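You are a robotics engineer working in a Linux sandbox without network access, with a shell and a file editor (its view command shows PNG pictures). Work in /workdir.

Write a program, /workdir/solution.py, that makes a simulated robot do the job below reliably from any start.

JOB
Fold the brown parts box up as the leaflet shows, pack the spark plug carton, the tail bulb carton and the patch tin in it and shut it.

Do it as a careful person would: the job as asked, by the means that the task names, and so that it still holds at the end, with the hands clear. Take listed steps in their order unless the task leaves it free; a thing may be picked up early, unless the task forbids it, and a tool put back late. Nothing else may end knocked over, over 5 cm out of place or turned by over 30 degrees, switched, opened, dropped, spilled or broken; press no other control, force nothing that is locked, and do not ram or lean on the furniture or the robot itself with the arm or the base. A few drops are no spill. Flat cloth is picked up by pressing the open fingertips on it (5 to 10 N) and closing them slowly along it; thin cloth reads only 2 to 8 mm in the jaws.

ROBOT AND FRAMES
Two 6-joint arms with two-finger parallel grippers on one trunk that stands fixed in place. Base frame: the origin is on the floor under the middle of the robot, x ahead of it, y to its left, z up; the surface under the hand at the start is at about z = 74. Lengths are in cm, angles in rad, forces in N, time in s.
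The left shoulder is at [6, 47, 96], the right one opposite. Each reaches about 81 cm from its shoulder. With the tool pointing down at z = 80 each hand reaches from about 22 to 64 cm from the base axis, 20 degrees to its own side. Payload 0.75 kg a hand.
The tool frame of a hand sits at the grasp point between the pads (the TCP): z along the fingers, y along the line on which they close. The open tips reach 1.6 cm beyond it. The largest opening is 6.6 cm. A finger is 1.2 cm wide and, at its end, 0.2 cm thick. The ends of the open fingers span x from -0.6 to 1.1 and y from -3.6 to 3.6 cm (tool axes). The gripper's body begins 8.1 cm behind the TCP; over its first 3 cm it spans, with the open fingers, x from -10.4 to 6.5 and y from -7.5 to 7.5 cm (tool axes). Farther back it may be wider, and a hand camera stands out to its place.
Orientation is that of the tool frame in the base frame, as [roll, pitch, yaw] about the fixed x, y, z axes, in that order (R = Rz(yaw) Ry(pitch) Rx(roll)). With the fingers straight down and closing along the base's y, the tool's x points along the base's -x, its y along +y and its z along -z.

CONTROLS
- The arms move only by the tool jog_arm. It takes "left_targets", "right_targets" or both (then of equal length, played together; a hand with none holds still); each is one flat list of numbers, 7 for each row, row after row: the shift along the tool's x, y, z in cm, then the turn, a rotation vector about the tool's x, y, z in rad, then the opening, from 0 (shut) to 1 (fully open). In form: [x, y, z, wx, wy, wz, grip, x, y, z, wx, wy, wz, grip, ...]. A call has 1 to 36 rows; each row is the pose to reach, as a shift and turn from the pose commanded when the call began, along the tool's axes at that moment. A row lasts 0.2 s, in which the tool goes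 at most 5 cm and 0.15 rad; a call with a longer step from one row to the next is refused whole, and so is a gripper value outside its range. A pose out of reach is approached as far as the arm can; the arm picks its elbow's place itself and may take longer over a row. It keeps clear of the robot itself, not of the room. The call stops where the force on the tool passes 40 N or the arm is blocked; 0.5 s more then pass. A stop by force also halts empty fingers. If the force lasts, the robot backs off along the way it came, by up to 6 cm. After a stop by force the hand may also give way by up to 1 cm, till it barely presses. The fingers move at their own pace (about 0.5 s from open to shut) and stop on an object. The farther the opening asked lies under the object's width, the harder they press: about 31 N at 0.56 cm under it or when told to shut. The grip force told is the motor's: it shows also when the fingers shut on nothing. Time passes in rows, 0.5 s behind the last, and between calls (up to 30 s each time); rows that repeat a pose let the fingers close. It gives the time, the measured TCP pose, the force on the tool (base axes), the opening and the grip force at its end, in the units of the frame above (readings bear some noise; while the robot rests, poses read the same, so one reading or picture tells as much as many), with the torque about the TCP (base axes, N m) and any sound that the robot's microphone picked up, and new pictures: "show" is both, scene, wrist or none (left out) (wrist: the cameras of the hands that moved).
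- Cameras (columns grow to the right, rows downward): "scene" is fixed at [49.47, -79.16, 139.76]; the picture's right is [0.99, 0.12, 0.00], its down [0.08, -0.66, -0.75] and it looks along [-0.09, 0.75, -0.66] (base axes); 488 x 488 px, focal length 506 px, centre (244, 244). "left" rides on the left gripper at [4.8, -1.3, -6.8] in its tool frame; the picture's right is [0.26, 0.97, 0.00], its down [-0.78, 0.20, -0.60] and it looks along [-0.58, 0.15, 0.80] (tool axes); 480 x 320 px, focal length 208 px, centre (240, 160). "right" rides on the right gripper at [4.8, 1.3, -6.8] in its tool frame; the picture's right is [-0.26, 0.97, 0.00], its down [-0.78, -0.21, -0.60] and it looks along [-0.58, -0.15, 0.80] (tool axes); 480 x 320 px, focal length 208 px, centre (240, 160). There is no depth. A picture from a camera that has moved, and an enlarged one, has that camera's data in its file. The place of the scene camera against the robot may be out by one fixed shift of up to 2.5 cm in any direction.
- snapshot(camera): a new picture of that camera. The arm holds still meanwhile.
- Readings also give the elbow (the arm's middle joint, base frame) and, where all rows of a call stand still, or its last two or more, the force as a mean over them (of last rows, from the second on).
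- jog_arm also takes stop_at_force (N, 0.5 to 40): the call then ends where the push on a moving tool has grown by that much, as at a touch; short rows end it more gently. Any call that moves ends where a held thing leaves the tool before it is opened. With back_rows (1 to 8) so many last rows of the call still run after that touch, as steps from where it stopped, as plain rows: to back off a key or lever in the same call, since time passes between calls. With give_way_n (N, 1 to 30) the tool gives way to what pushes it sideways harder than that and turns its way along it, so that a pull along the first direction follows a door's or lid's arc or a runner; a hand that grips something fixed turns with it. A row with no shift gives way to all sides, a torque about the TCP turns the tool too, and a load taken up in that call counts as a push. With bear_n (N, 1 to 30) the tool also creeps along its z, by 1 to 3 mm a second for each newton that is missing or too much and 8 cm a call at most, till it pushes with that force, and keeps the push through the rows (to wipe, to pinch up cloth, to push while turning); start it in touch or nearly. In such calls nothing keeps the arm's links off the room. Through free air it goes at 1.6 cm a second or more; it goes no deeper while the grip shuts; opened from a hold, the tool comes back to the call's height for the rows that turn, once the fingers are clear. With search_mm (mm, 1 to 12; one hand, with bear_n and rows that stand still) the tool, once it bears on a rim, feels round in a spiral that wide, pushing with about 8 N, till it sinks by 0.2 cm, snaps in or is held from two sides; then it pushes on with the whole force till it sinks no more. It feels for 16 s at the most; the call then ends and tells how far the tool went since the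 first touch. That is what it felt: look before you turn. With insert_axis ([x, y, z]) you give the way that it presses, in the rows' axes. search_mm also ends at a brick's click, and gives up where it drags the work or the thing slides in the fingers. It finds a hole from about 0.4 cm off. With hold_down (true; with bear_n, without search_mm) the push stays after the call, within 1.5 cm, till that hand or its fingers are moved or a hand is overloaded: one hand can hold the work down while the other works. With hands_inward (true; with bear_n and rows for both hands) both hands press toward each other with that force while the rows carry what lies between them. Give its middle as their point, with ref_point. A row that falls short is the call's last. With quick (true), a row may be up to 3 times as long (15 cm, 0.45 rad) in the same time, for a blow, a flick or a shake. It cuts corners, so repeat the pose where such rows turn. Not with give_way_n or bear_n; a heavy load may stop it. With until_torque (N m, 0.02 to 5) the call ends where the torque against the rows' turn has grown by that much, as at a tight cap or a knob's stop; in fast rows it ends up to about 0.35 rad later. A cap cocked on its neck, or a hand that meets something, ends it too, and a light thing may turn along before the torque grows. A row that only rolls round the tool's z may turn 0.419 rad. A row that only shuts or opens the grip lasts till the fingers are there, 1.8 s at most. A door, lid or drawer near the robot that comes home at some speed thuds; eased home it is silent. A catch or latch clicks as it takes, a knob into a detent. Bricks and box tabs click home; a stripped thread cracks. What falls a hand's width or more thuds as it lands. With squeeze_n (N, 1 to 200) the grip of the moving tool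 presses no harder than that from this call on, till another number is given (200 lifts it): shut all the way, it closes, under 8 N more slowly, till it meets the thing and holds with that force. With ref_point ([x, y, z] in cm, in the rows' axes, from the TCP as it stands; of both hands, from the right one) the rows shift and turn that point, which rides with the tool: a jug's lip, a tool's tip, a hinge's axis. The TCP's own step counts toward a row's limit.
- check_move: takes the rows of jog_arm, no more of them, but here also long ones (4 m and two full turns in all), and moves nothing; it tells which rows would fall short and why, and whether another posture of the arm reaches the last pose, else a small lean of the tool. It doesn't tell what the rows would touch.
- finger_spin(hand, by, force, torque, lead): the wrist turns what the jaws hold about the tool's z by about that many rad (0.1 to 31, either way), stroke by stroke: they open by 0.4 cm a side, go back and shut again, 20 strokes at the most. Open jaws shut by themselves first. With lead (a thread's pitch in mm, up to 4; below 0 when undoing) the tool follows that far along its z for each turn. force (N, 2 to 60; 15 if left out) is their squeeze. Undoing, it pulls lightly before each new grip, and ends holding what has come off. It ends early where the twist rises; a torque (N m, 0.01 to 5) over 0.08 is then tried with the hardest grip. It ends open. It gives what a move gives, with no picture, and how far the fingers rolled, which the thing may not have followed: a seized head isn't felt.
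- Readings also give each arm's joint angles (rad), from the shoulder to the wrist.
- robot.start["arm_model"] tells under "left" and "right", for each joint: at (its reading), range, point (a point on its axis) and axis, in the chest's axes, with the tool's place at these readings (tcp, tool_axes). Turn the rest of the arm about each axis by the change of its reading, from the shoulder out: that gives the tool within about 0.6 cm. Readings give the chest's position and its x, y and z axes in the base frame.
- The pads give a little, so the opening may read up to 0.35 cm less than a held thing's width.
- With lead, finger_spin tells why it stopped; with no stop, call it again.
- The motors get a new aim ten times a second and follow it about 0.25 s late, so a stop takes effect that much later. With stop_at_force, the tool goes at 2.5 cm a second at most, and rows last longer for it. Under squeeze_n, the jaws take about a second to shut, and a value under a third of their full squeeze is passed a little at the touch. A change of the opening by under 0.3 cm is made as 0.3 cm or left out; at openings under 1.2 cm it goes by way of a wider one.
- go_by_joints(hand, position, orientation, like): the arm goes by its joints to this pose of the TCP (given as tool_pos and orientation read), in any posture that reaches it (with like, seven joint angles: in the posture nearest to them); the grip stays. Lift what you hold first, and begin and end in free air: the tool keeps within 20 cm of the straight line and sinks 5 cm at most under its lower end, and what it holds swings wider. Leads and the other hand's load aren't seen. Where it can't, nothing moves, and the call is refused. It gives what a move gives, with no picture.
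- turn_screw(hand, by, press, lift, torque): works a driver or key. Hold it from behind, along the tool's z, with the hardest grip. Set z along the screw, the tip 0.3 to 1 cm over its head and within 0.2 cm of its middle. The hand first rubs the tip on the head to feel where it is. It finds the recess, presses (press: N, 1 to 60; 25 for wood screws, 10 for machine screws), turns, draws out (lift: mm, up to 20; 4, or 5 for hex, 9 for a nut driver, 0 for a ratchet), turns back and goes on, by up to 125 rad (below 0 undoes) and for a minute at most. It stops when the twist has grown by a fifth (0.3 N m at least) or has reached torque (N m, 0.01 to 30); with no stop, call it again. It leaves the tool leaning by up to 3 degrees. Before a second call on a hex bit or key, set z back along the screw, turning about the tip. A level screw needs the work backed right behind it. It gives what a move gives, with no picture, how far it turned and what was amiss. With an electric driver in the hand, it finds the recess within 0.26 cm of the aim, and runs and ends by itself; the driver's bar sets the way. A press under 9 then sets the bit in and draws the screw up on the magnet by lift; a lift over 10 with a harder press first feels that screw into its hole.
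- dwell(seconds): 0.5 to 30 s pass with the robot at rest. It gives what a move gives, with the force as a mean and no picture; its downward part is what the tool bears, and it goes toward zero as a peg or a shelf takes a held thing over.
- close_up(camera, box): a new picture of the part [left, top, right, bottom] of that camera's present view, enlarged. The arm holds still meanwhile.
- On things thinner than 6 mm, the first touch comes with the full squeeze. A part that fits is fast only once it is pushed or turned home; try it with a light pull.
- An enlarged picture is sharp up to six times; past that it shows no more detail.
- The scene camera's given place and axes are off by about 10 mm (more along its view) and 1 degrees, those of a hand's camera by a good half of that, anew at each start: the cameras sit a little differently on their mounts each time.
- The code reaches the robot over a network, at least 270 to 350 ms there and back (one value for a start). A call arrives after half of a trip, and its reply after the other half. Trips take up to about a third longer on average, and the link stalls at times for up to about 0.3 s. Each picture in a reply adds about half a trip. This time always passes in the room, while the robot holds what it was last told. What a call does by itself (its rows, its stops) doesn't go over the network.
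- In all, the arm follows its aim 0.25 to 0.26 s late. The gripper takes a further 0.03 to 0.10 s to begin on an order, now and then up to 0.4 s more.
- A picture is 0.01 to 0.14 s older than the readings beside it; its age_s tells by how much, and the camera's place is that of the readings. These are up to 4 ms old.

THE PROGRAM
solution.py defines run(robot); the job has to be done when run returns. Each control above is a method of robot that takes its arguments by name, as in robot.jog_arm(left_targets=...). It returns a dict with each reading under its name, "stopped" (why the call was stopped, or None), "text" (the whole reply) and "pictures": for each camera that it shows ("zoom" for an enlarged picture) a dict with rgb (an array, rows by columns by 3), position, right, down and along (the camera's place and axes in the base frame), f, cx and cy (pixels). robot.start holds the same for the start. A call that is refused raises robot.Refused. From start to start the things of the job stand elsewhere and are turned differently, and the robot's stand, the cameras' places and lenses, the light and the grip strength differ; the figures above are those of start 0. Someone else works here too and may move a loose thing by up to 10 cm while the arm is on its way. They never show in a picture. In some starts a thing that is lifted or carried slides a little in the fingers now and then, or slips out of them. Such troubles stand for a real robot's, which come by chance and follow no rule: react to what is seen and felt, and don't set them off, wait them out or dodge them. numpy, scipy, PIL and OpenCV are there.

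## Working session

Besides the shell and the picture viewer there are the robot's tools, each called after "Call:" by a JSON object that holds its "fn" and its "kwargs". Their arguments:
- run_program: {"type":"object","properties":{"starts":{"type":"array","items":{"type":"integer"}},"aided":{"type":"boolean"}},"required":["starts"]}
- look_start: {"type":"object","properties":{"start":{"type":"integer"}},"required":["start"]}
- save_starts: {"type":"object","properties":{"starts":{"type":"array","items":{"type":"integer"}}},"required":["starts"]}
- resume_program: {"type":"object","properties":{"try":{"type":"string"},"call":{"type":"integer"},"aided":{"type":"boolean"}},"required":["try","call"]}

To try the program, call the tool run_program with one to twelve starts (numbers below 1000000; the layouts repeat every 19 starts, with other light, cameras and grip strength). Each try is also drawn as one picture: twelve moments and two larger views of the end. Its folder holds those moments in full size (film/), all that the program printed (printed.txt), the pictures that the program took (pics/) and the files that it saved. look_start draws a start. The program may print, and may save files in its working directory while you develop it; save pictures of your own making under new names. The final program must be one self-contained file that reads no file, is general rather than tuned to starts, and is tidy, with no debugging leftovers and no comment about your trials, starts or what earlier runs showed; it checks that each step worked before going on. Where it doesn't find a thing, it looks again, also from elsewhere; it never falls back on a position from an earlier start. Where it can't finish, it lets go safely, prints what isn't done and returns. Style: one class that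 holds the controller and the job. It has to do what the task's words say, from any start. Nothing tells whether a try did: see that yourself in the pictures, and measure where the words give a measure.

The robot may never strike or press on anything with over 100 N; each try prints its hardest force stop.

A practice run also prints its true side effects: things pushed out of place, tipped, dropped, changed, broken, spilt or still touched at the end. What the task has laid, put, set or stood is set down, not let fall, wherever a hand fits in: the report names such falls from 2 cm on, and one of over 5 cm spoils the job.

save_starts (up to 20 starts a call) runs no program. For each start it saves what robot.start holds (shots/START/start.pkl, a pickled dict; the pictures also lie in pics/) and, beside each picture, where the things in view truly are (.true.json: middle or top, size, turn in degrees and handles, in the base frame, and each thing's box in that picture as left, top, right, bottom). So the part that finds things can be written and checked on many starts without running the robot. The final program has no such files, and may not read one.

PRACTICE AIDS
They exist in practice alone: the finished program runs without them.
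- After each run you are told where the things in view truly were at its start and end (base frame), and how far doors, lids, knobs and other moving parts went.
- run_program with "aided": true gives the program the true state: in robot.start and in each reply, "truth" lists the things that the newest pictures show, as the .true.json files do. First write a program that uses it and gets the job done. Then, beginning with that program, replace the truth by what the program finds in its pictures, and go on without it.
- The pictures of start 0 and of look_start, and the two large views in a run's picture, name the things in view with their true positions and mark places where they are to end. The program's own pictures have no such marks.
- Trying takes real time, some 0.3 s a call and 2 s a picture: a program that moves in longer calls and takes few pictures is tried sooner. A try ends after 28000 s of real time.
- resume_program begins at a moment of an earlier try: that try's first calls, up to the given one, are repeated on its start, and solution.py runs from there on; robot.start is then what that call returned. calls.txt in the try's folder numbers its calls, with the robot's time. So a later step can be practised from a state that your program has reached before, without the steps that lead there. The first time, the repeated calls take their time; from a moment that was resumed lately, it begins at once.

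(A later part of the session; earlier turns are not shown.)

Call:
{"fn": "run_program", "kwargs": {"starts": [11,0], "aided": true}}

```text
start 11: the program ran to its end; ended at 187 s after 87 calls; force stops 0; side effects: kit box right side is still touched; kit box does not stay where it was left; picture: runs/073_start11/film.png
truly, at the start (base frame, cm): brown parts box middle [44.5, 6.3, 74.1], turned 180.0 degrees; spark plug carton middle [37.9, 43.3, 75.2], turned -113.0 degrees; brown parts box inside top [44.5, 6.1, 74.3], turned 180.0 degrees; tail bulb carton middle [64.9, 19.1, 75.3], turned 61.0 degrees; patch tin middle [54.6, -40.4, 75.0], turned -101.0 degrees; brown parts box right lid wing middle [33.2, -13.9, 74.1], turned to 0.0 degrees (shut 90.0, open 0.0); brown parts box right back ear middle [32.2, -3.8, 74.1], turned to 0.0 degrees (shut 90.0, open 0.0); brown parts box lid middle [44.3, -13.6, 74.1], turned to 0.0 degrees (shut 90.0, open 0.0); brown parts box right front ear middle [32.3, 16.6, 74.1], turned to -0.0 degrees (shut 90.0, open 0.0); brown parts box back wall middle [44.4, -3.9, 74.1], turned to -0.0 degrees (shut 90.0, open 0.0); brown parts box inner wall middle [44.6, 22.3, 74.1], turned to -0.0 degrees (shut 90.0, open 0.0); brown parts box lid flap middle [44.3, -22.9, 74.1], turned to 0.0 degrees (shut 90.0, open 0.0); brown parts box wall top middle [44.6, 19.4, 74.1], turned to -0.0 degrees (shut 90.0, open 0.0); brown parts box front wall middle [44.5, 16.5, 74.1], turned to -0.0 degrees (shut 90.0, open 0.0); brown parts box right side middle [32.3, 6.4, 74.1], turned to 0.0 degrees (shut 90.0, open 0.0); brown parts box left lid wing middle [55.5, -14.0, 74.1], turned to 0.0 degrees (shut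 90.0, open 0.0)
truly, at the end (base frame, cm): brown parts box middle [48.3, 6.4, 74.3], turned -179.0 degrees; spark plug carton middle [37.9, 43.3, 75.2], turned -113.0 degrees; brown parts box inside top [48.3, 6.2, 74.4], turned -179.0 degrees; tail bulb carton middle [50.3, 47.4, 75.3], turned 3.0 degrees; patch tin middle [54.6, -40.4, 75.0], turned -101.0 degrees; brown parts box right side middle [37.7, 6.1, 76.8], turned to 68.2 degrees (shut 90.0, open 0.0); brown parts box right front ear middle [37.4, 16.3, 76.8], turned to -0.1 degrees (shut 90.0, open 0.0); brown parts box right back ear middle [38.0, -4.1, 76.8], turned to -0.1 degrees (shut 90.0, open 0.0); brown parts box front wall middle [48.0, 16.6, 74.3], turned to 0.0 degrees (shut 90.0, open 0.0); brown parts box wall top middle [47.9, 19.5, 74.3], turned to 0.0 degrees (shut 90.0, open 0.0); brown parts box back wall middle [48.5, -3.9, 74.3], turned to 0.0 degrees (shut 90.0, open 0.0); brown parts box inner wall middle [47.9, 22.3, 74.3], turned to 0.0 degrees (shut 90.0, open 0.0); brown parts box right lid wing middle [37.6, -14.2, 74.4], turned to 0.0 degrees (shut 90.0, open 0.0); brown parts box left side middle [60.5, 6.7, 74.2], turned to 1.2 degrees (shut 90.0, open 0.0); brown parts box left front ear middle [60.2, 16.9, 74.2], turned to 0.1 degrees (shut 90.0, open 0.0); brown parts box lid middle [48.8, -13.6, 74.3], turned to -0.0 degrees (shut 90.0, open 0.0)
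truly, parts that move: brown parts box right lid wing turns from 90 (shut) to 0 (open) degrees: 0 at the start, 0 to 0 on the way, 0 at the end; brown parts box right back ear turns from 90 (shut) to 0 (open) degrees: 0 at the start, -0.1 to 0 on the way, -0.1 at the end; brown parts box lid turns from 90 (shut) to 0 (open) degrees: 0 at the start, 0 to 0 on the way, -0 at the end; brown parts box right front ear turns from 90 (shut) to 0 (open) degrees: -0 at the start, -0.1 to -0 on the way, -0.1 at the end; brown parts box back wall turns from 90 (shut) to 0 (open) degrees: -0 at the start, -0 to 0.3 on the way, 0 at the end; brown parts box inner wall turns from 90 (shut) to 0 (open) degrees: -0 at the start, -0 to -0 on the way, 0 at the end; brown parts box lid flap turns from 90 (shut) to 0 (open) degrees: 0 at the start, 0 to 0 on the way, 0 at the end; brown parts box wall top turns from 90 (shut) to 0 (open) degrees: -0 at the start, -0 to -0 on the way, 0 at the end
 w 6.56 sh 0.3 F [ 0 -1 22]  box(44.5,6.4,180)t0
 60     [ 2.3   0.15 -2.9   5.9 ] in [-0.85  0.25] out [ 5.16 -0.04] w 6.02 sh -0.2 F [-4  2 15]  box(44.3,6.4,180)t0
 61     [-0.75  0.3  32.    5.87] in [-0.75  0.37] out [4.   3.23] w 5.54 sh 0.3 F [ 5 -6 24] ns=39 box(44.3,6.4,180)t0
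 62     [-0.85  0.5   0.    6.6 ] in [-0.77  0.57] out [5.76 0.57] w 6.53 sh 0.8 F [-2  2 -2] ns=16 box(44.8,6.2,179)t0
 65 look ('near side',) moved 0.4 pose [ 44.2   6.  179. ] err [-0.57 -0.21  0.05] share 1.00 ns=15/16
 66     [  6.    3.  -10.    6.6] in [-0.45  3.98] out [5.98 2.84] w 6.53 sh 0.7 F [0 0 1] ns=16 box(44.8,6.2,179)t0
 69     [  5.1   0.1 -10.    4.8] in [0.31 1.03] out [5.31 0.17] w 5.07 sh 0.7 F [-1  2  0] ns=16 box(44.8,6.2,179)t0
 70     [  5.    0.1 -10.    3.7] in [1.58 0.97] out [4.79 0.41] w 3.26 sh 0.7 F [-2  2 -1] ns=16 box(44.8,6.2,179)t0
 71     [ 4.14  1.21 -8.    2.4 ] in [2.33 1.73] out [3.87 1.52] w 1.56 sh -0.5 F [ 0  0 -2] ns=27 box(45.3,6.0,179)t0
 72     [0.87 3.76 0.   0.3 ] in [0.35 4.01] out [1.44 4.01] w 1.09 sh -1.1 F [ 1 -2  0] ns=41 fs=2 box(47.1,6.1,180)t4
 77 look ('near side',) moved 2.6 pose [ 46.9   6.  179. ] err [-0.53 -0.14 -0.99] share 0.99 ns=16/17
 80 look ('near side',) moved 0.0 pose [ 46.8   6.  179.1] err [-0.57 -0.15 -0.93] share 0.99 ns=16/17
 81     [  6.    3.  -10.    6.6] in [-0.51  4.4 ] out [5.95 3.28] w 6.56 sh 0.7 F [0 1 1] ns=17 box(47.4,6.1,180)t0
 83     [  5.1   0.1 -10.    4.8] in [0.46 0.86] out [5.18 0.04] w 4.79 sh 0.6 F [ 0  0 -2] ns=17 box(47.4,6.1,180)t0
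 84     [  5.    0.1 -10.    3.7] in [1.74 0.77] out [4.72 0.24] w 3.03 sh 0.3 F [-2  2 -2] ns=17 box(47.4,6.1,180)t0
 85     [ 4.14  1.21 -8.    2.4 ] in [2.13 1.75] out [3.74 1.51] w 1.63 sh -0.7 F [1 1 0] ns=32 box(47.9,6.1,180)t0
 86     [0.87 3.76 0.   0.3 ] in [0.49 3.89] out [1.07 3.88] w 0.58 sh -1.2 F [ 1 -2  1] ns=68 box(48.3,6.4,181)t1
Traceback (most recent call last):
  File "solution.py", line 947, in work
    self.move(plane.arm, *(self.in_plane(plane, toe, *row) for row in rows), **options)
    ~~~~~~~~~^^^^^^^^^^^^^^^^^^^^^^^^^^^^^^^^^^^^^^^^^^^^^^^^^^^^^^^^^^^^^^^^^^^^^^^^^^
  File "solution.py", line 526, in move
    self.send([(arm, self.rows(arm, ways, step, turn))], **options)
                     ~~~~~~~~~^^^^^^^^^^^^^^^^^^^^^^^
  File "solution.py", line 488, in rows
    raise Miss("a place is out of reach")
<run_path>.Miss: a place is out of reach
 86 FAILED fold_sides a place is out of reach ns=68 box(48.3,6.4,181)t1

start 0: the program ran to its end; ended at 313 s after 162 calls; force stops 0; side effects: kit box right side is still touched; picture: runs/073_start0/film.png
truly, at the start (base frame, cm): brown parts box middle [41.0, 0.4, 74.1], turned 140.0 degrees; spark plug carton middle [34.9, 30.4, 75.2], turned -156.0 degrees; brown parts box inside top [40.9, 0.3, 74.3], turned 140.0 degrees; tail bulb carton middle [50.9, 29.5, 75.3], turned -24.0 degrees; patch tin middle [48.5, -41.1, 75.0], turned -18.0 degrees; brown parts box back wall middle [34.4, -7.4, 74.1], turned to -0.0 degrees (shut 90.0, open 0.0); brown parts box lid middle [28.2, -14.9, 74.1], turned to -0.0 degrees (shut 90.0, open 0.0); brown parts box left back ear middle [43.9, -15.2, 74.1], turned to 0.0 degrees (shut 90.0, open 0.0); brown parts box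 left lid wing middle [36.6, -22.2, 74.1], turned to 0.0 degrees (shut 90.0, open 0.0); brown parts box right lid wing middle [19.5, -8.0, 74.1], turned to 0.0 degrees (shut 90.0, open 0.0); brown parts box right back ear middle [25.1, 0.4, 74.1], turned to 0.0 degrees (shut 90.0, open 0.0); brown parts box lid flap middle [22.3, -22.0, 74.1], turned to 0.0 degrees (shut 90.0, open 0.0); brown parts box right front ear middle [38.1, 16.1, 74.1], turned to -0.0 degrees (shut 90.0, open 0.0); brown parts box left side middle [50.4, -7.4, 74.1], turned to 0.0 degrees (shut 90.0, open 0.0); brown parts box right side middle [31.6, 8.3, 74.1], turned to 0.0 degrees (shut 90.0, open 0.0); brown parts box wall top middle [49.4, 10.5, 74.1], turned to -0.0 degrees (shut 90.0, open 0.0)
truly, at the end (base frame, cm): brown parts box middle [49.2, 7.2, 74.6], turned 179.0 degrees; spark plug carton middle [44.2, 47.6, 75.2], turned 179.0 degrees; brown parts box inside top [49.2, 7.0, 74.7], turned 179.0 degrees; tail bulb carton middle [54.0, 47.7, 75.3], turned 0.0 degrees; patch tin middle [48.5, -41.1, 75.0], turned -18.0 degrees; brown parts box right side middle [39.5, 7.4, 77.5], turned to 85.5 degrees (shut 90.0, open 0.0); brown parts box right back ear middle [39.2, -2.8, 77.4], turned to -0.1 degrees (shut 90.0, open 0.0); brown parts box front wall middle [49.5, 17.4, 74.6], turned to 0.0 degrees (shut 90.0, open 0.0); brown parts box wall top middle [49.6, 20.3, 74.7], turned to 0.0 degrees (shut 90.0, open 0.0); brown parts box back wall middle [49.0, -3.1, 74.5], turned to 0.4 degrees (shut 90.0, open 0.0); brown parts box inner wall middle [49.7, 23.1, 74.7], turned to 0.0 degrees (shut 90.0, open 0.0); brown parts box left side middle [61.4, 6.8, 74.2], turned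 to 1.2 degrees (shut 90.0, open 0.0); brown parts box right lid wing middle [37.6, -12.8, 74.9], turned to 0.0 degrees (shut 90.0, open 0.0); brown parts box left front ear middle [61.7, 17.1, 74.3], turned to 0.1 degrees (shut 90.0, open 0.0); brown parts box lid middle [48.7, -12.8, 74.6], turned to 0.0 degrees (shut 90.0, open 0.0); brown parts box left back ear middle [61.2, -3.3, 74.2], turned to 0.4 degrees (shut 90.0, open 0.0)
truly, parts that move: brown parts box back wall turns from 90 (shut) to 0 (open) degrees: -0 at the start, -0 to 0.4 on the way, 0.4 at the end; brown parts box lid turns from 90 (shut) to 0 (open) degrees: -0 at the start, -0 to -0 on the way, 0 at the end; brown parts box left back ear turns from 90 (shut) to 0 (open) degrees: 0 at the start, 0 to 0.4 on the way, 0.4 at the end; brown parts box left lid wing turns from 90 (shut) to 0 (open) degrees: 0 at the start, 0 to 0 on the way, 0 at the end; brown parts box right lid wing turns from 90 (shut) to 0 (open) degrees: 0 at the start, 0 to 0 on the way, 0 at the end; brown parts box right back ear turns from 90 (shut) to 0 (open) degrees: 0 at the start, -0.1 to 0 on the way, -0.1 at the end; brown parts box lid flap turns from 90 (shut) to 0 (open) degrees: 0 at the start, 0 to 0.3 on the way, 0.3 at the end; brown parts box right front ear turns from 90 (shut) to 0 (open) degrees: -0 at the start, -0.1 to -0 on the way, -0.1 at the end
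[4.56 0.27] w 2.62 sh 0.1 F [ 0  2 -2] ns=14 box(45.1,7.0,178)t0
131     [ 4.14  1.21 -8.    2.4 ] in [2.37 1.53] out [3.93 1.32] w 1.57 sh -0.9 F [ 1  0 -1] ns=27 box(45.4,7.0,178)t0
132     [0.87 3.76 0.   0.3 ] in [0.45 3.74] out [1.67 3.74] w 1.22 sh -1.0 F [ 2 -2  2] ns=38 fs=2 box(47.1,7.2,179)t3
137 look ('near side',) moved 2.6 pose [ 47.5   6.9 177.7] err [ 0.01 -0.28 -0.29] share 0.98 ns=16/16
140 look ('near side',) moved 0.1 pose [ 47.5   6.9 177.7] err [-0.04 -0.33 -0.31] share 0.98 ns=16/16
141     [  6.    3.  -10.    6.6] in [-0.19  4.28] out [6.3  3.18] w 6.58 sh 0.7 F [-1  1  1] ns=16 box(47.5,7.2,178)t0
144     [  5.1   0.1 -10.    4.8] in [0.22 0.8 ] out [ 5.14 -0.07] w 4.99 sh 1.2 F [-2  2  2] ns=16 box(47.5,7.2,178)t0
145     [  5.    0.1 -10.    3.7] in [1.83 0.99] out [4.09 0.56] w 2.3 sh -0.5 F [0 0 2] ns=20 box(47.8,7.2,178)t0
146     [ 4.14  1.21 -8.    2.4 ] in [2.13 1.68] out [3.73 1.44] w 1.62 sh -0.9 F [ 1  0 -1] ns=31 box(47.9,7.2,179)t0
147     [0.87 3.76 0.   0.3 ] in [0.25 3.6 ] out [0.94 3.59] w 0.69 sh -0.8 F [ 3 -1  1] ns=63 box(48.9,7.5,180)t1
152 look ('near side',) moved 2.5 pose [ 49.9   7.1 179.2] err [ 0.02 -0.35  0.19] share 0.99 ns=28/29
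155 look ('near side',) moved 0.0 pose [ 49.9   7.1 179.2] err [-0.   -0.36  0.15] share 0.99 ns=27/29
156     [  6.    3.  -10.    6.6] in [-0.68  4.34] out [5.81 3.2 ] w 6.59 sh 0.7 F [0 1 1] ns=29 box(49.9,7.5,179)t0
158     [  5.1   0.1 -10.    4.8] in [0.28 0.84] out [ 5.02 -0.03] w 4.82 sh 1.2 F [-1  2  2] ns=29 box(49.9,7.5,179)t0
159     [  5.    0.1 -10.    3.7] in [1.55 1.03] out [3.98 0.56] w 2.48 sh -1.2 F [0 0 4] ns=32 box(49.7,7.4,180)t0
160     [ 4.14  1.21 -8.    2.4 ] in [1.92 1.79] out [3.45 1.56] w 1.55 sh -0.6 F [-1  0  1] ns=47 box(49.5,7.5,180)t0
161     [0.87 3.76 0.   0.3 ] in [0.57 3.67] out [0.79 3.67] w 0.22 sh -0.9 F [ 2 -2  0] ns=86 box(49.2,7.1,179)t2
Traceback (most recent call last):
  File "solution.py", line 947, in work
    self.move(plane.arm, *(self.in_plane(plane, toe, *row) for row in rows), **options)
    ~~~~~~~~~^^^^^^^^^^^^^^^^^^^^^^^^^^^^^^^^^^^^^^^^^^^^^^^^^^^^^^^^^^^^^^^^^^^^^^^^^^
  File "solution.py", line 526, in move
    self.send([(arm, self.rows(arm, ways, step, turn))], **options)
                     ~~~~~~~~~^^^^^^^^^^^^^^^^^^^^^^^
  File "solution.py", line 488, in rows
    raise Miss("a place is out of reach")
<run_path>.Miss: a place is out of reach
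161 FAILED fold_sides a place is out of reach ns=86 box(49.2,7.1,179)t2
```

```bash
cd /workdir; ls; ls src dev tools; wc -l src/*.py dev/h.py; cat src/a_head.py
```

```text
dev
pics
runs
shots
solution.py
src
start0
tools
dev:
e1.py
e10.py
e11.py
e12.py
e13.py
e14.py
e15.py
e16.py
e17.py
e18.py
e19.py
e2.py
e20.py
e21.py
e22.py
e23.py
e24.py
e3.py
e4.py
e5.py
e6.py
e7.py
e8.py
e9.py
flat.py
h.py
kin.py
lib.py
look.py
prim.py
x1.py
x2.py

src:
a_head.py
b_sight.py
c_motion.py
d_vision.py
e_setup.py
f_look.py
g_hand.py
h_job.py

tools:
c1.py
c2.py
fit1.py
fit2.py
fit3.py
fit4.py
fit5.py
geom.py
it1.py
it2.py
last.sh
lay.py
mk.sh
mock.py
mont.py
off.py
post.py
r1.py
r2.py
rect.py
t1.py
t2.py
t3.py
t4.py
t5.py
top.py
  198 src/a_head.py
  201 src/b_sight.py
  182 src/c_motion.py
   68 src/d_vision.py
  100 src/e_setup.py
  131 src/f_look.py
  167 src/g_hand.py
   62 src/h_job.py
   65 dev/h.py
 1174 total
"""Folds the parts box as its leaflet shows, packs three things in it and shuts it.

Lengths are in cm and forces in N; angles are in degrees, except joint angles and rotation vectors.
The work frame is the base frame, mirrored in y where needed so that the lid lies towards -y.
The box frame has its origin on the table under the middle of the floor, Y towards the lid, X across.
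"""
import re
from collections import namedtuple
from types import SimpleNamespace as Record

import cv2
import numpy as np
from scipy.spatial.transform import Rotation

rad, deg, norm = np.radians, np.degrees, np.linalg.norm


def vec(*values):
    return np.array(values, float)


def rotation(vector):
    return cv2.Rodrigues(np.asarray(vector, float))[0]


def turn_between(start, end):
    """The rotation vector from one orientation to another, in the axes of the first."""
    return Rotation.from_matrix(start.T @ end).as_rotvec()


def about_y(angle):
    c, s = np.cos(angle), np.sin(angle)
    return np.array([[c, 0, s], [0, 1, 0], [-s, 0, c]])


def about_z(angle):
    c, s = np.cos(angle), np.sin(angle)
    return np.array([[c, -s, 0], [s, c, 0], [0, 0, 1]])


def polar(length, angle):
    return length * vec(np.cos(rad(angle)), np.sin(rad(angle)))


def bearing(vector):
    return deg(np.arctan2(vector[1], vector[0]))


def wrapped(angle, period=360):
    return (angle + period / 2) % period - period / 2


UP = vec(0, 0, 1)
TABLE = 74.0
TABLE_FRICTION = .35

# ---------------------------------------------------------------------------------------------- the arms

UPPER_ARM, FOREARM, HAND = vec(5.95, 0, 30), 30.0, 19.97
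JOINT_LOW, JOINT_HIGH = vec(-3.05, -1.81, .035, -3.05, -1.83, -3.05), vec(3.05, 1.22, 3.1, 3.05, 2.2, 3.05)
JOINT_STIFFNESS = vec(43, 215, 215, 78, 37, 10.4)            # N m / rad
JOINT_SAG = vec(0, 2.6, 2.0, 5, 3, 0) / 1000                 # rad per N m of the arm's own weight
JOINT_DRAG = vec(1.3, 1, 3, 1.5, 3, 1) / 1000                # rad of lag from friction ...
JOINT_DRAG_LOADED = vec(0, 1.65, 1, 0, 0, 0) / 1000          # ... and its growth per N m of load
OPEN = 6.6
TIP = vec(.35, 0, 1.65)                                      # the end of the shut fingers, in tool axes
HEEL = vec(.85, 0, 1.65)                                     # their lowest corner while the tool leans forwards
INNER, MIDDLE, OUTER = -1, 0, 1

Way = namedtuple("Way", "pos rot width force", defaults=(None,) * 4)


def links(shoulder, q):
    """The TCP's place and orientation, and the point and axis of each joint."""
    waist = about_z(q[0])
    upper = waist @ about_y(q[1])
    fore = upper @ about_y(q[2])
    rolled = fore @ about_z(q[3])
    tool = rolled @ about_y(q[4]) @ about_z(q[5])
    elbow = shoulder + upper @ UPPER_ARM
    wrist = elbow + fore[:, 2] * FOREARM
    return Record(pos=wrist + tool[:, 2] * HAND, rot=tool, elbow=elbow, wrist=wrist,
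                  crook=shoulder + upper[:, 2] * UPPER_ARM[2],
                  points=np.array([shoulder, shoulder, elbow, wrist, wrist, wrist]),
                  axes=np.array([UP, waist[:, 1], waist[:, 1], fore[:, 2], rolled[:, 1], tool[:, 2]]))


def posture(shoulder, pos, rot):
    """The joint angles for a pose of the TCP, or None where it is out of reach."""
    wrist = pos - rot[:, 2] * HAND - shoulder
    upper, crook = norm(UPPER_ARM), np.arctan2(UPPER_ARM[0], UPPER_ARM[2])
    cosine = (wrist @ wrist - upper ** 2 - FOREARM ** 2) / (2 * upper * FOREARM)
    if abs(cosine) > 1:
        return None
    bend = np.arccos(cosine)
    waist = np.arctan2(wrist[1], wrist[0])
    lean = np.arctan2(norm(wrist[:2]), wrist[2]) - np.arctan2(FOREARM * np.sin(bend), upper + FOREARM * cosine)
    hand = (about_z(waist) @ about_y(lean + bend)).T @ rot
    q = vec(waist, lean - crook, bend + crook, np.arctan2(hand[1, 2], hand[0, 2]),
            np.arccos(np.clip(hand[2, 2], -1, 1)), np.arctan2(hand[2, 1], -hand[2, 0]))
    return q if ((JOINT_LOW < q) & (q < JOINT_HIGH)).all() else None


def at_ease(shoulder, pos, rot):
    """Whether the arm takes a pose with its elbow and its wrist well bent and its wrist not wound up."""
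    q = posture(shoulder, pos, rot)
    return q is not None and q[2] > .85 and q[1] < 1.1 and .3 < q[4] < 2 and abs(q[3]) < 1.2 and abs(q[5]) < 2


def own_weight(arm):
    """The torque (N m) that the weight of the arm, given by its links, puts on each joint."""
    masses = ((.48, arm.elbow, 2), (.85, (arm.elbow + arm.wrist) / 2, 3), (.95, arm.wrist + 8 * arm.rot[:, 2], 5))
    return sum(-.0981 * kg * np.cross(arm.axes, place - arm.points)[:, 2] * (np.arange(6) < carriers)
               for kg, place, carriers in masses)


def tool_rot(heading, tilt=0, roll=0):
    """The tool pointing down, leaning by tilt towards the heading, with its jaws across that heading.
    The roll raises the finger on the left of the heading."""
    return (about_z(rad(heading)) @ rotation([rad(roll), 0, 0]) @ about_y(-rad(tilt)) @ np.diag([-1., 1, -1]))


# ----------------------------------------------------------------------------------------------- the box

BOARD = .3
WALL = 5.1                                                   # from crease to crease
LID = 14.3
FRONT = 7.65                                                 # from the middle to the front and back creases
SIDE = 9.65

Panel = namedtuple("Panel", "parent hinge outward outline")


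def blank_panels():
    """The flat blank: each panel with its parent, its crease and its outline, anticlockwise."""
    def whole(*half):
        return [*half, *((-x, y) for x, y in half[::-1])]

    panels = {
        "floor": (None, (0, 0), (0, 1), whole((9.65, -7.65), (9.65, 7.65))),
        "front": ("floor", (0, -7.65), (0, -1), whole((9.72, -12.85), (9.72, -7.65))),
        "top": ("front", (0, -12.78), (0, -1), whole((9.33, -13.44), (9.33, -12.78))),
        "inner": ("top", (0, -13.44), (0, -1), whole((8.98, -18.35), (9.3, -13.44))),
        "back": ("floor", (0, 7.65), (0, 1), whole((9.62, 7.65), (9.62, 12.75))),
        "lid": ("back", (0, 12.75), (0, 1), whole((9.23, 12.75), (9.23, 27.1))),
        "flap": ("lid", (0, 27.05), (0, 1), whole((8.72, 27.05), (7.57, 31.45))),
    }
    halves = {
        "side": ("floor", (9.65, 0), (1, 0), [(9.65, -7.3), (14.72, -7.3), (14.72, 7.3), (9.65, 7.3)]),
        "front ear": ("side", (0, -7.3), (0, -1),
                      [(9.95, -13.25), (13.5, -13.25), (14.5, -11.25), (14.5, -7.3), (9.95, -7.3)]),
        "back ear": ("side", (0, 7.3), (0, 1), [(9.95, 7.3), (14.5, 7.3), (14.5, 11.25), (13.5, 13.25), (9.95, 13.25)]),
        "wing": ("lid", (9.2, 0), (1, 0), [(9.2, 13.35), (10.6, 13.85), (11.8, 14.95), (12.7, 16.5), (13.47, 18.2),
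                                           (13.47, 24.8), (9.2, 26.4)]),
        "tab": ("inner", (0, -18.35), (0, -1), [(3.75, -18.68), (6.8, -18.68), (7, -18.35), (3.58, -18.35)]),
    }
    for hand, sign in (("near", 1), ("far", -1)):
        for name, (parent, hinge, outward, outline) in halves.items():
            panels[f"{hand} {name}"] = (f"{hand} side" if parent == "side" else parent, vec(*hinge) * (sign, 1),
                                        vec(*outward) * (sign, 1), (np.array(outline) * (sign, 1))[::sign])
    return {name: Panel(parent, vec(*hinge, BOARD / 2), vec(*outward, 0), np.array(outline, float))
            for name, (parent, hinge, outward, outline) in panels.items()}


PANELS = blank_panels()


def panel_frames(pose, folds):
    """Where each panel's flat coordinates lie in the work frame, as rotations and shifts."""
    frames = {None: (about_z(rad(pose[2])), vec(pose[0], pose[1], TABLE))}
    for name, panel in PANELS.items():
        rot, shift = frames[panel.parent]
        fold = rotation(vec(panel.outward[1], -panel.outward[0], 0) * rad(folds[name]))
        frames[name] = (rot @ fold, shift + rot @ (panel.hinge - fold @ panel.hinge))
    return tuple(np.array([frames[name][part] for name in PANELS]) for part in (0, 1))


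def rim_samples(spacing=.6):
    """Points along the rim of both faces of each panel: panel index, point, outward direction, rim direction."""
    samples = []
    for index, panel in enumerate(PANELS.values()):
        for start, end in zip(panel.outline, np.roll(panel.outline, -1, 0)):
            length = norm(end - start)
            along = (end - start) / length
            for distance in np.linspace(.35, length - .35, int(length / spacing)) if length > 1.2 else ():
                samples += [(index, vec(*(start + along * distance), face), vec(along[1], -along[0], 0), vec(*along, 0))
                            for face in (0, BOARD)]
    return Record(**dict(zip(("panel", "point", "outward", "along"), map(np.array, zip(*samples)))))


RIM = rim_samples()


def on_lid(back, lid, along=LID, flap=0, down=0, out=0):
    """(Y, z) of a point that lies along the lid, down the flap, and out from the panel's middle plane."""
    last = back + lid + (flap if down else 0)
    return vec(FRONT, BOARD / 2) + polar(WALL, back) + polar(along, back + lid) + polar(down, last) + polar(out, last - 90)
```

```bash
cd /workdir; cat src/c_motion.py
```

```text
class BoxJob:
    """Drives the two arms through the job."""

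    def __init__(self, robot):
        self.robot, self.reply = robot, robot.start
        self.clicks = 0
        self.scene_error = np.zeros(6)
        self.scene_picture = robot.start["pictures"].get("scene")
        self.pose, self.folds = vec(43, 5, 180), dict.fromkeys(PANELS, 0.0)
        self.places = {}
        self.take_arms(mirrored=False)

    # ------------------------------------------------------------------------------------------ readings

    def take_arms(self, mirrored):
        """Assigns the arm on the side of the box's front wall and the arm on the side of its lid."""
        self.mirror = vec(1, -1 if mirrored else 1, 1)
        self.arms = self.front_arm, self.lid_arm = [
            Record(name=name, side=side, shoulder=vec(6, 47 * side, 96), offsets=np.zeros(6), eye=np.zeros(6),
                   trim=np.zeros(6), heading=np.zeros(6), toe=TIP, width=OPEN)
            for name, side in zip(("right", "left") if mirrored else ("left", "right"), (1, -1))]
        for arm in self.arms:
            self.resync(arm)
            self.aim_at_rest(arm)

    def call(self, control, **arguments):
        reply = getattr(self.robot, control)(**arguments)
        if "left_joint angles" in reply:
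            self.reply = reply
        self.clicks += sum(line.count("click") for line in reply["text"].splitlines() if "heard" in line)
        return reply

    def joints(self, arm):
        """The joint angles as read."""
        angles = vec(*self.reply[arm.name + "_joint angles"])[[0, 1, 3, 4, 5, 6]]
        return angles * (vec(-1, 1, 1, -1, 1, -1) if arm.side > 0 else 1)

    def measured(self, arm):
        return links(arm.shoulder, self.joints(arm) + arm.offsets)

    def opening(self, arm):
        return self.reply[arm.name + "_width"]

    def other(self, arm):
        return self.lid_arm if arm is self.front_arm else self.front_arm

    def box_rot(self):
        return about_z(rad(self.pose[2]))

    def from_box(self, *point):
        return vec(*self.pose[:2], TABLE) + self.box_rot() @ point

    def to_box(self, point):
        return (point - vec(*self.pose[:2], TABLE)) @ self.box_rot()

    # -------------------------------------------------------------------------------------------- motion

    def resync(self, arm):
        """Takes the pose that the arm rests in as the one it was last told."""
        q = self.joints(arm)
        told = links(arm.shoulder, q - JOINT_SAG * own_weight(links(arm.shoulder, q)))
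        arm.told = Way(*shifted((told.pos, told.rot), arm.trim), arm.width)

    def aim_at_rest(self, arm):
        now = self.measured(arm)
        arm.aim, arm.last = Way(now.pos, now.rot, arm.width, np.zeros(3)), self.joints(arm) + arm.offsets

    def command(self, arm, q, force, width):
        """The pose to tell so that the soft arm comes to the posture q and pushes with the force."""
        now = links(arm.shoulder, q)
        weight = own_weight(now)
        push = np.cross(now.axes, now.pos + now.rot @ arm.toe - now.points) @ force / 100
        q = q + push / JOINT_STIFFNESS
        arm.heading, arm.last = np.clip(arm.heading + (q - arm.last) / .002, -1, 1), q
        drag = arm.heading * (JOINT_DRAG + JOINT_DRAG_LOADED * abs(weight - push))
        told = links(arm.shoulder, q - arm.offsets + drag - JOINT_SAG * weight)
        return Way(*shifted((told.pos, told.rot), arm.trim), width)

    def rows(self, arm, ways, step, turn):
        """Commands that lead through the ways, in steps of at most step (cm) and turn (rad)."""
        start, path = arm.aim, []
        for way in ways:
            end = Way(*(old if new is None else new for old, new in zip(start, way)))
            spin = turn_between(start.rot, end.rot)
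            count = max(norm(end.pos - start.pos) / step, norm(spin) / turn, (norm(end.force) - norm(start.force)) / 3)
            for part in np.linspace(0, 1, max(1, int(np.ceil(count))) + 1)[1:]:
                q = posture(arm.shoulder, start.pos + (end.pos - start.pos) * part, start.rot @ rotation(spin * part))
                if q is None:
                    raise Miss("a place is out of reach")
                path.append((q, start.force + (end.force - start.force) * part, end.width))
            start = end
        arm.aim = start
        return [self.command(arm, *point) for point in path]

    def send(self, plans, rest=1, **options):
        """Plays the commands of one or both arms, given as pairs of arm and rows."""
        arms = [arm for arm, _ in plans]
        queue = [[rows[min(index, len(rows) - 1)] for _, rows in plans]
                 for index in range(max(len(rows) for _, rows in plans) + rest)]
        while queue:
            path, last = [], [arm.told for arm in arms]
            while queue and len(path) < 36:
                spins = [turn_between(old.rot, new.rot) for old, new in zip(last, queue[0])]
                parts = int(max(max(norm(new.pos - old.pos) / 4.5, norm(spin) / .145)
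                                for old, new, spin in zip(last, queue[0], spins))) + 1
                last = queue.pop(0) if parts == 1 else [
                    Way(old.pos + (new.pos - old.pos) / parts, old.rot @ rotation(spin / parts), old.width)
                    for old, new, spin in zip(last, queue[0], spins)]
                path.append(last)
            for arm, rows in zip(arms, zip(*path)):
                options[arm.name + "_targets"] = [float(value) for row in rows for value in (
                    *((row.pos - arm.told.pos) @ arm.told.rot * self.mirror),
                    *(turn_between(arm.told.rot, row.rot) * self.mirror * self.mirror[1]),
                    np.clip(row.width / OPEN, 0, 1))]
                arm.told, arm.width = rows[-1], rows[-1].width
            stopped = self.call("jog_arm", **options)["stopped"]
            if stopped:
                for arm in arms:
                    self.resync(arm)
                if "held thing" not in stopped:
                    for arm in arms:
                        self.aim_at_rest(arm)
                    raise Miss("the hand was stopped")
                queue[:0] = path[int(re.search(r"row (\d+)", stopped).group(1)) - 1:]

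    def move(self, arm, *ways, step=2.5, turn=.11, **options):
        self.send([(arm, self.rows(arm, ways, step, turn))], **options)

    def move_both(self, ways, step=2.5, turn=.11, **options):
        self.send([(arm, self.rows(arm, own, step, turn)) for arm, own in zip(self.arms, ways)], **options)

    def settle(self, arm):
        """Trims away what the arm, in free air, still lacks of its aim."""
        for _ in range(2):
            now = self.measured(arm)
            error = np.r_[arm.aim.pos - now.pos, now.rot @ turn_between(now.rot, arm.aim.rot)]
            if norm(error[:3]) < .15 and norm(error[3:]) < .012:
                return
            arm.trim += error * vec(.75, .75, .75, .5, .5, .5)
            q = posture(arm.shoulder, arm.aim.pos, arm.aim.rot)
            arm.last = q - .75 * (q - self.joints(arm) - arm.offsets)
            self.send([(arm, [self.command(arm, q, np.zeros(3), arm.width)])])

    def swing(self, arm, way, height):
        """Ways that rise to a height over the table, swing by the joints to the way's end and sink to it."""
        ends = [Way(vec(*end.pos[:2], max(end.pos[2], TABLE + height + TIP[2])), end.rot) for end in (arm.aim, way)]
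        first, last = (posture(arm.shoulder, end.pos, end.rot) for end in ends)
        if first is None or last is None:
            raise Miss("a place is out of reach")
        fine = [links(arm.shoulder, q) for q in np.linspace(first, last, 61)]
        for now, level in zip(fine, np.linspace(ends[0].pos[2], ends[1].pos[2], 61)):
            now.pos[2] = max(now.pos[2], level)
        effort = np.cumsum([0] + [max(norm(b.pos - a.pos) / 3.2, norm(turn_between(a.rot, b.rot)) / .12)
                                  for a, b in zip(fine, fine[1:])])
        picks = np.searchsorted(effort, np.linspace(0, effort[-1], int(effort[-1]) + 2)[1:-1])
        return [Way(force=np.zeros(3)), ends[0], *(Way(fine[i].pos, fine[i].rot, way.width) for i in picks), ends[1], way]

    def travel(self, arm, way, height=9.0):
        self.move(arm, *self.swing(arm, way, height), step=4, turn=.14)

    def rest_way(self, arm, higher=0):
        return Way(vec(27, 46 * arm.side, 98 + higher), tool_rot(0, 10), OPEN)

    def park(self, arm, height=9.0):
        if norm(arm.aim.pos - self.rest_way(arm).pos) > 1:
            self.travel(arm, self.rest_way(arm), height)

    def way(self, arm, point, rot, width=None, force=(0, 0, 0), toe=TIP):
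        """The way that brings a point of the tool to a point of the box frame, pushing with a force in its axes."""
        arm.toe = toe
        return Way(self.from_box(*point) - rot @ toe, rot, width, self.box_rot() @ force)

    def leaning(self, arm, points, heading=None):
        """The most upright orientation, leaning away from the shoulder, in which the arm reaches points with ease."""
        away = bearing(np.mean(points, 0) - arm.shoulder)
        heading = away if heading is None else heading
        for lean in range(8, 50, 4):
            rot = tool_rot(heading, *polar(lean, away - heading))
            if all(at_ease(arm.shoulder, point - rot @ TIP, rot) for point in points):
                return rot
        raise Miss("a place is out of reach")
```

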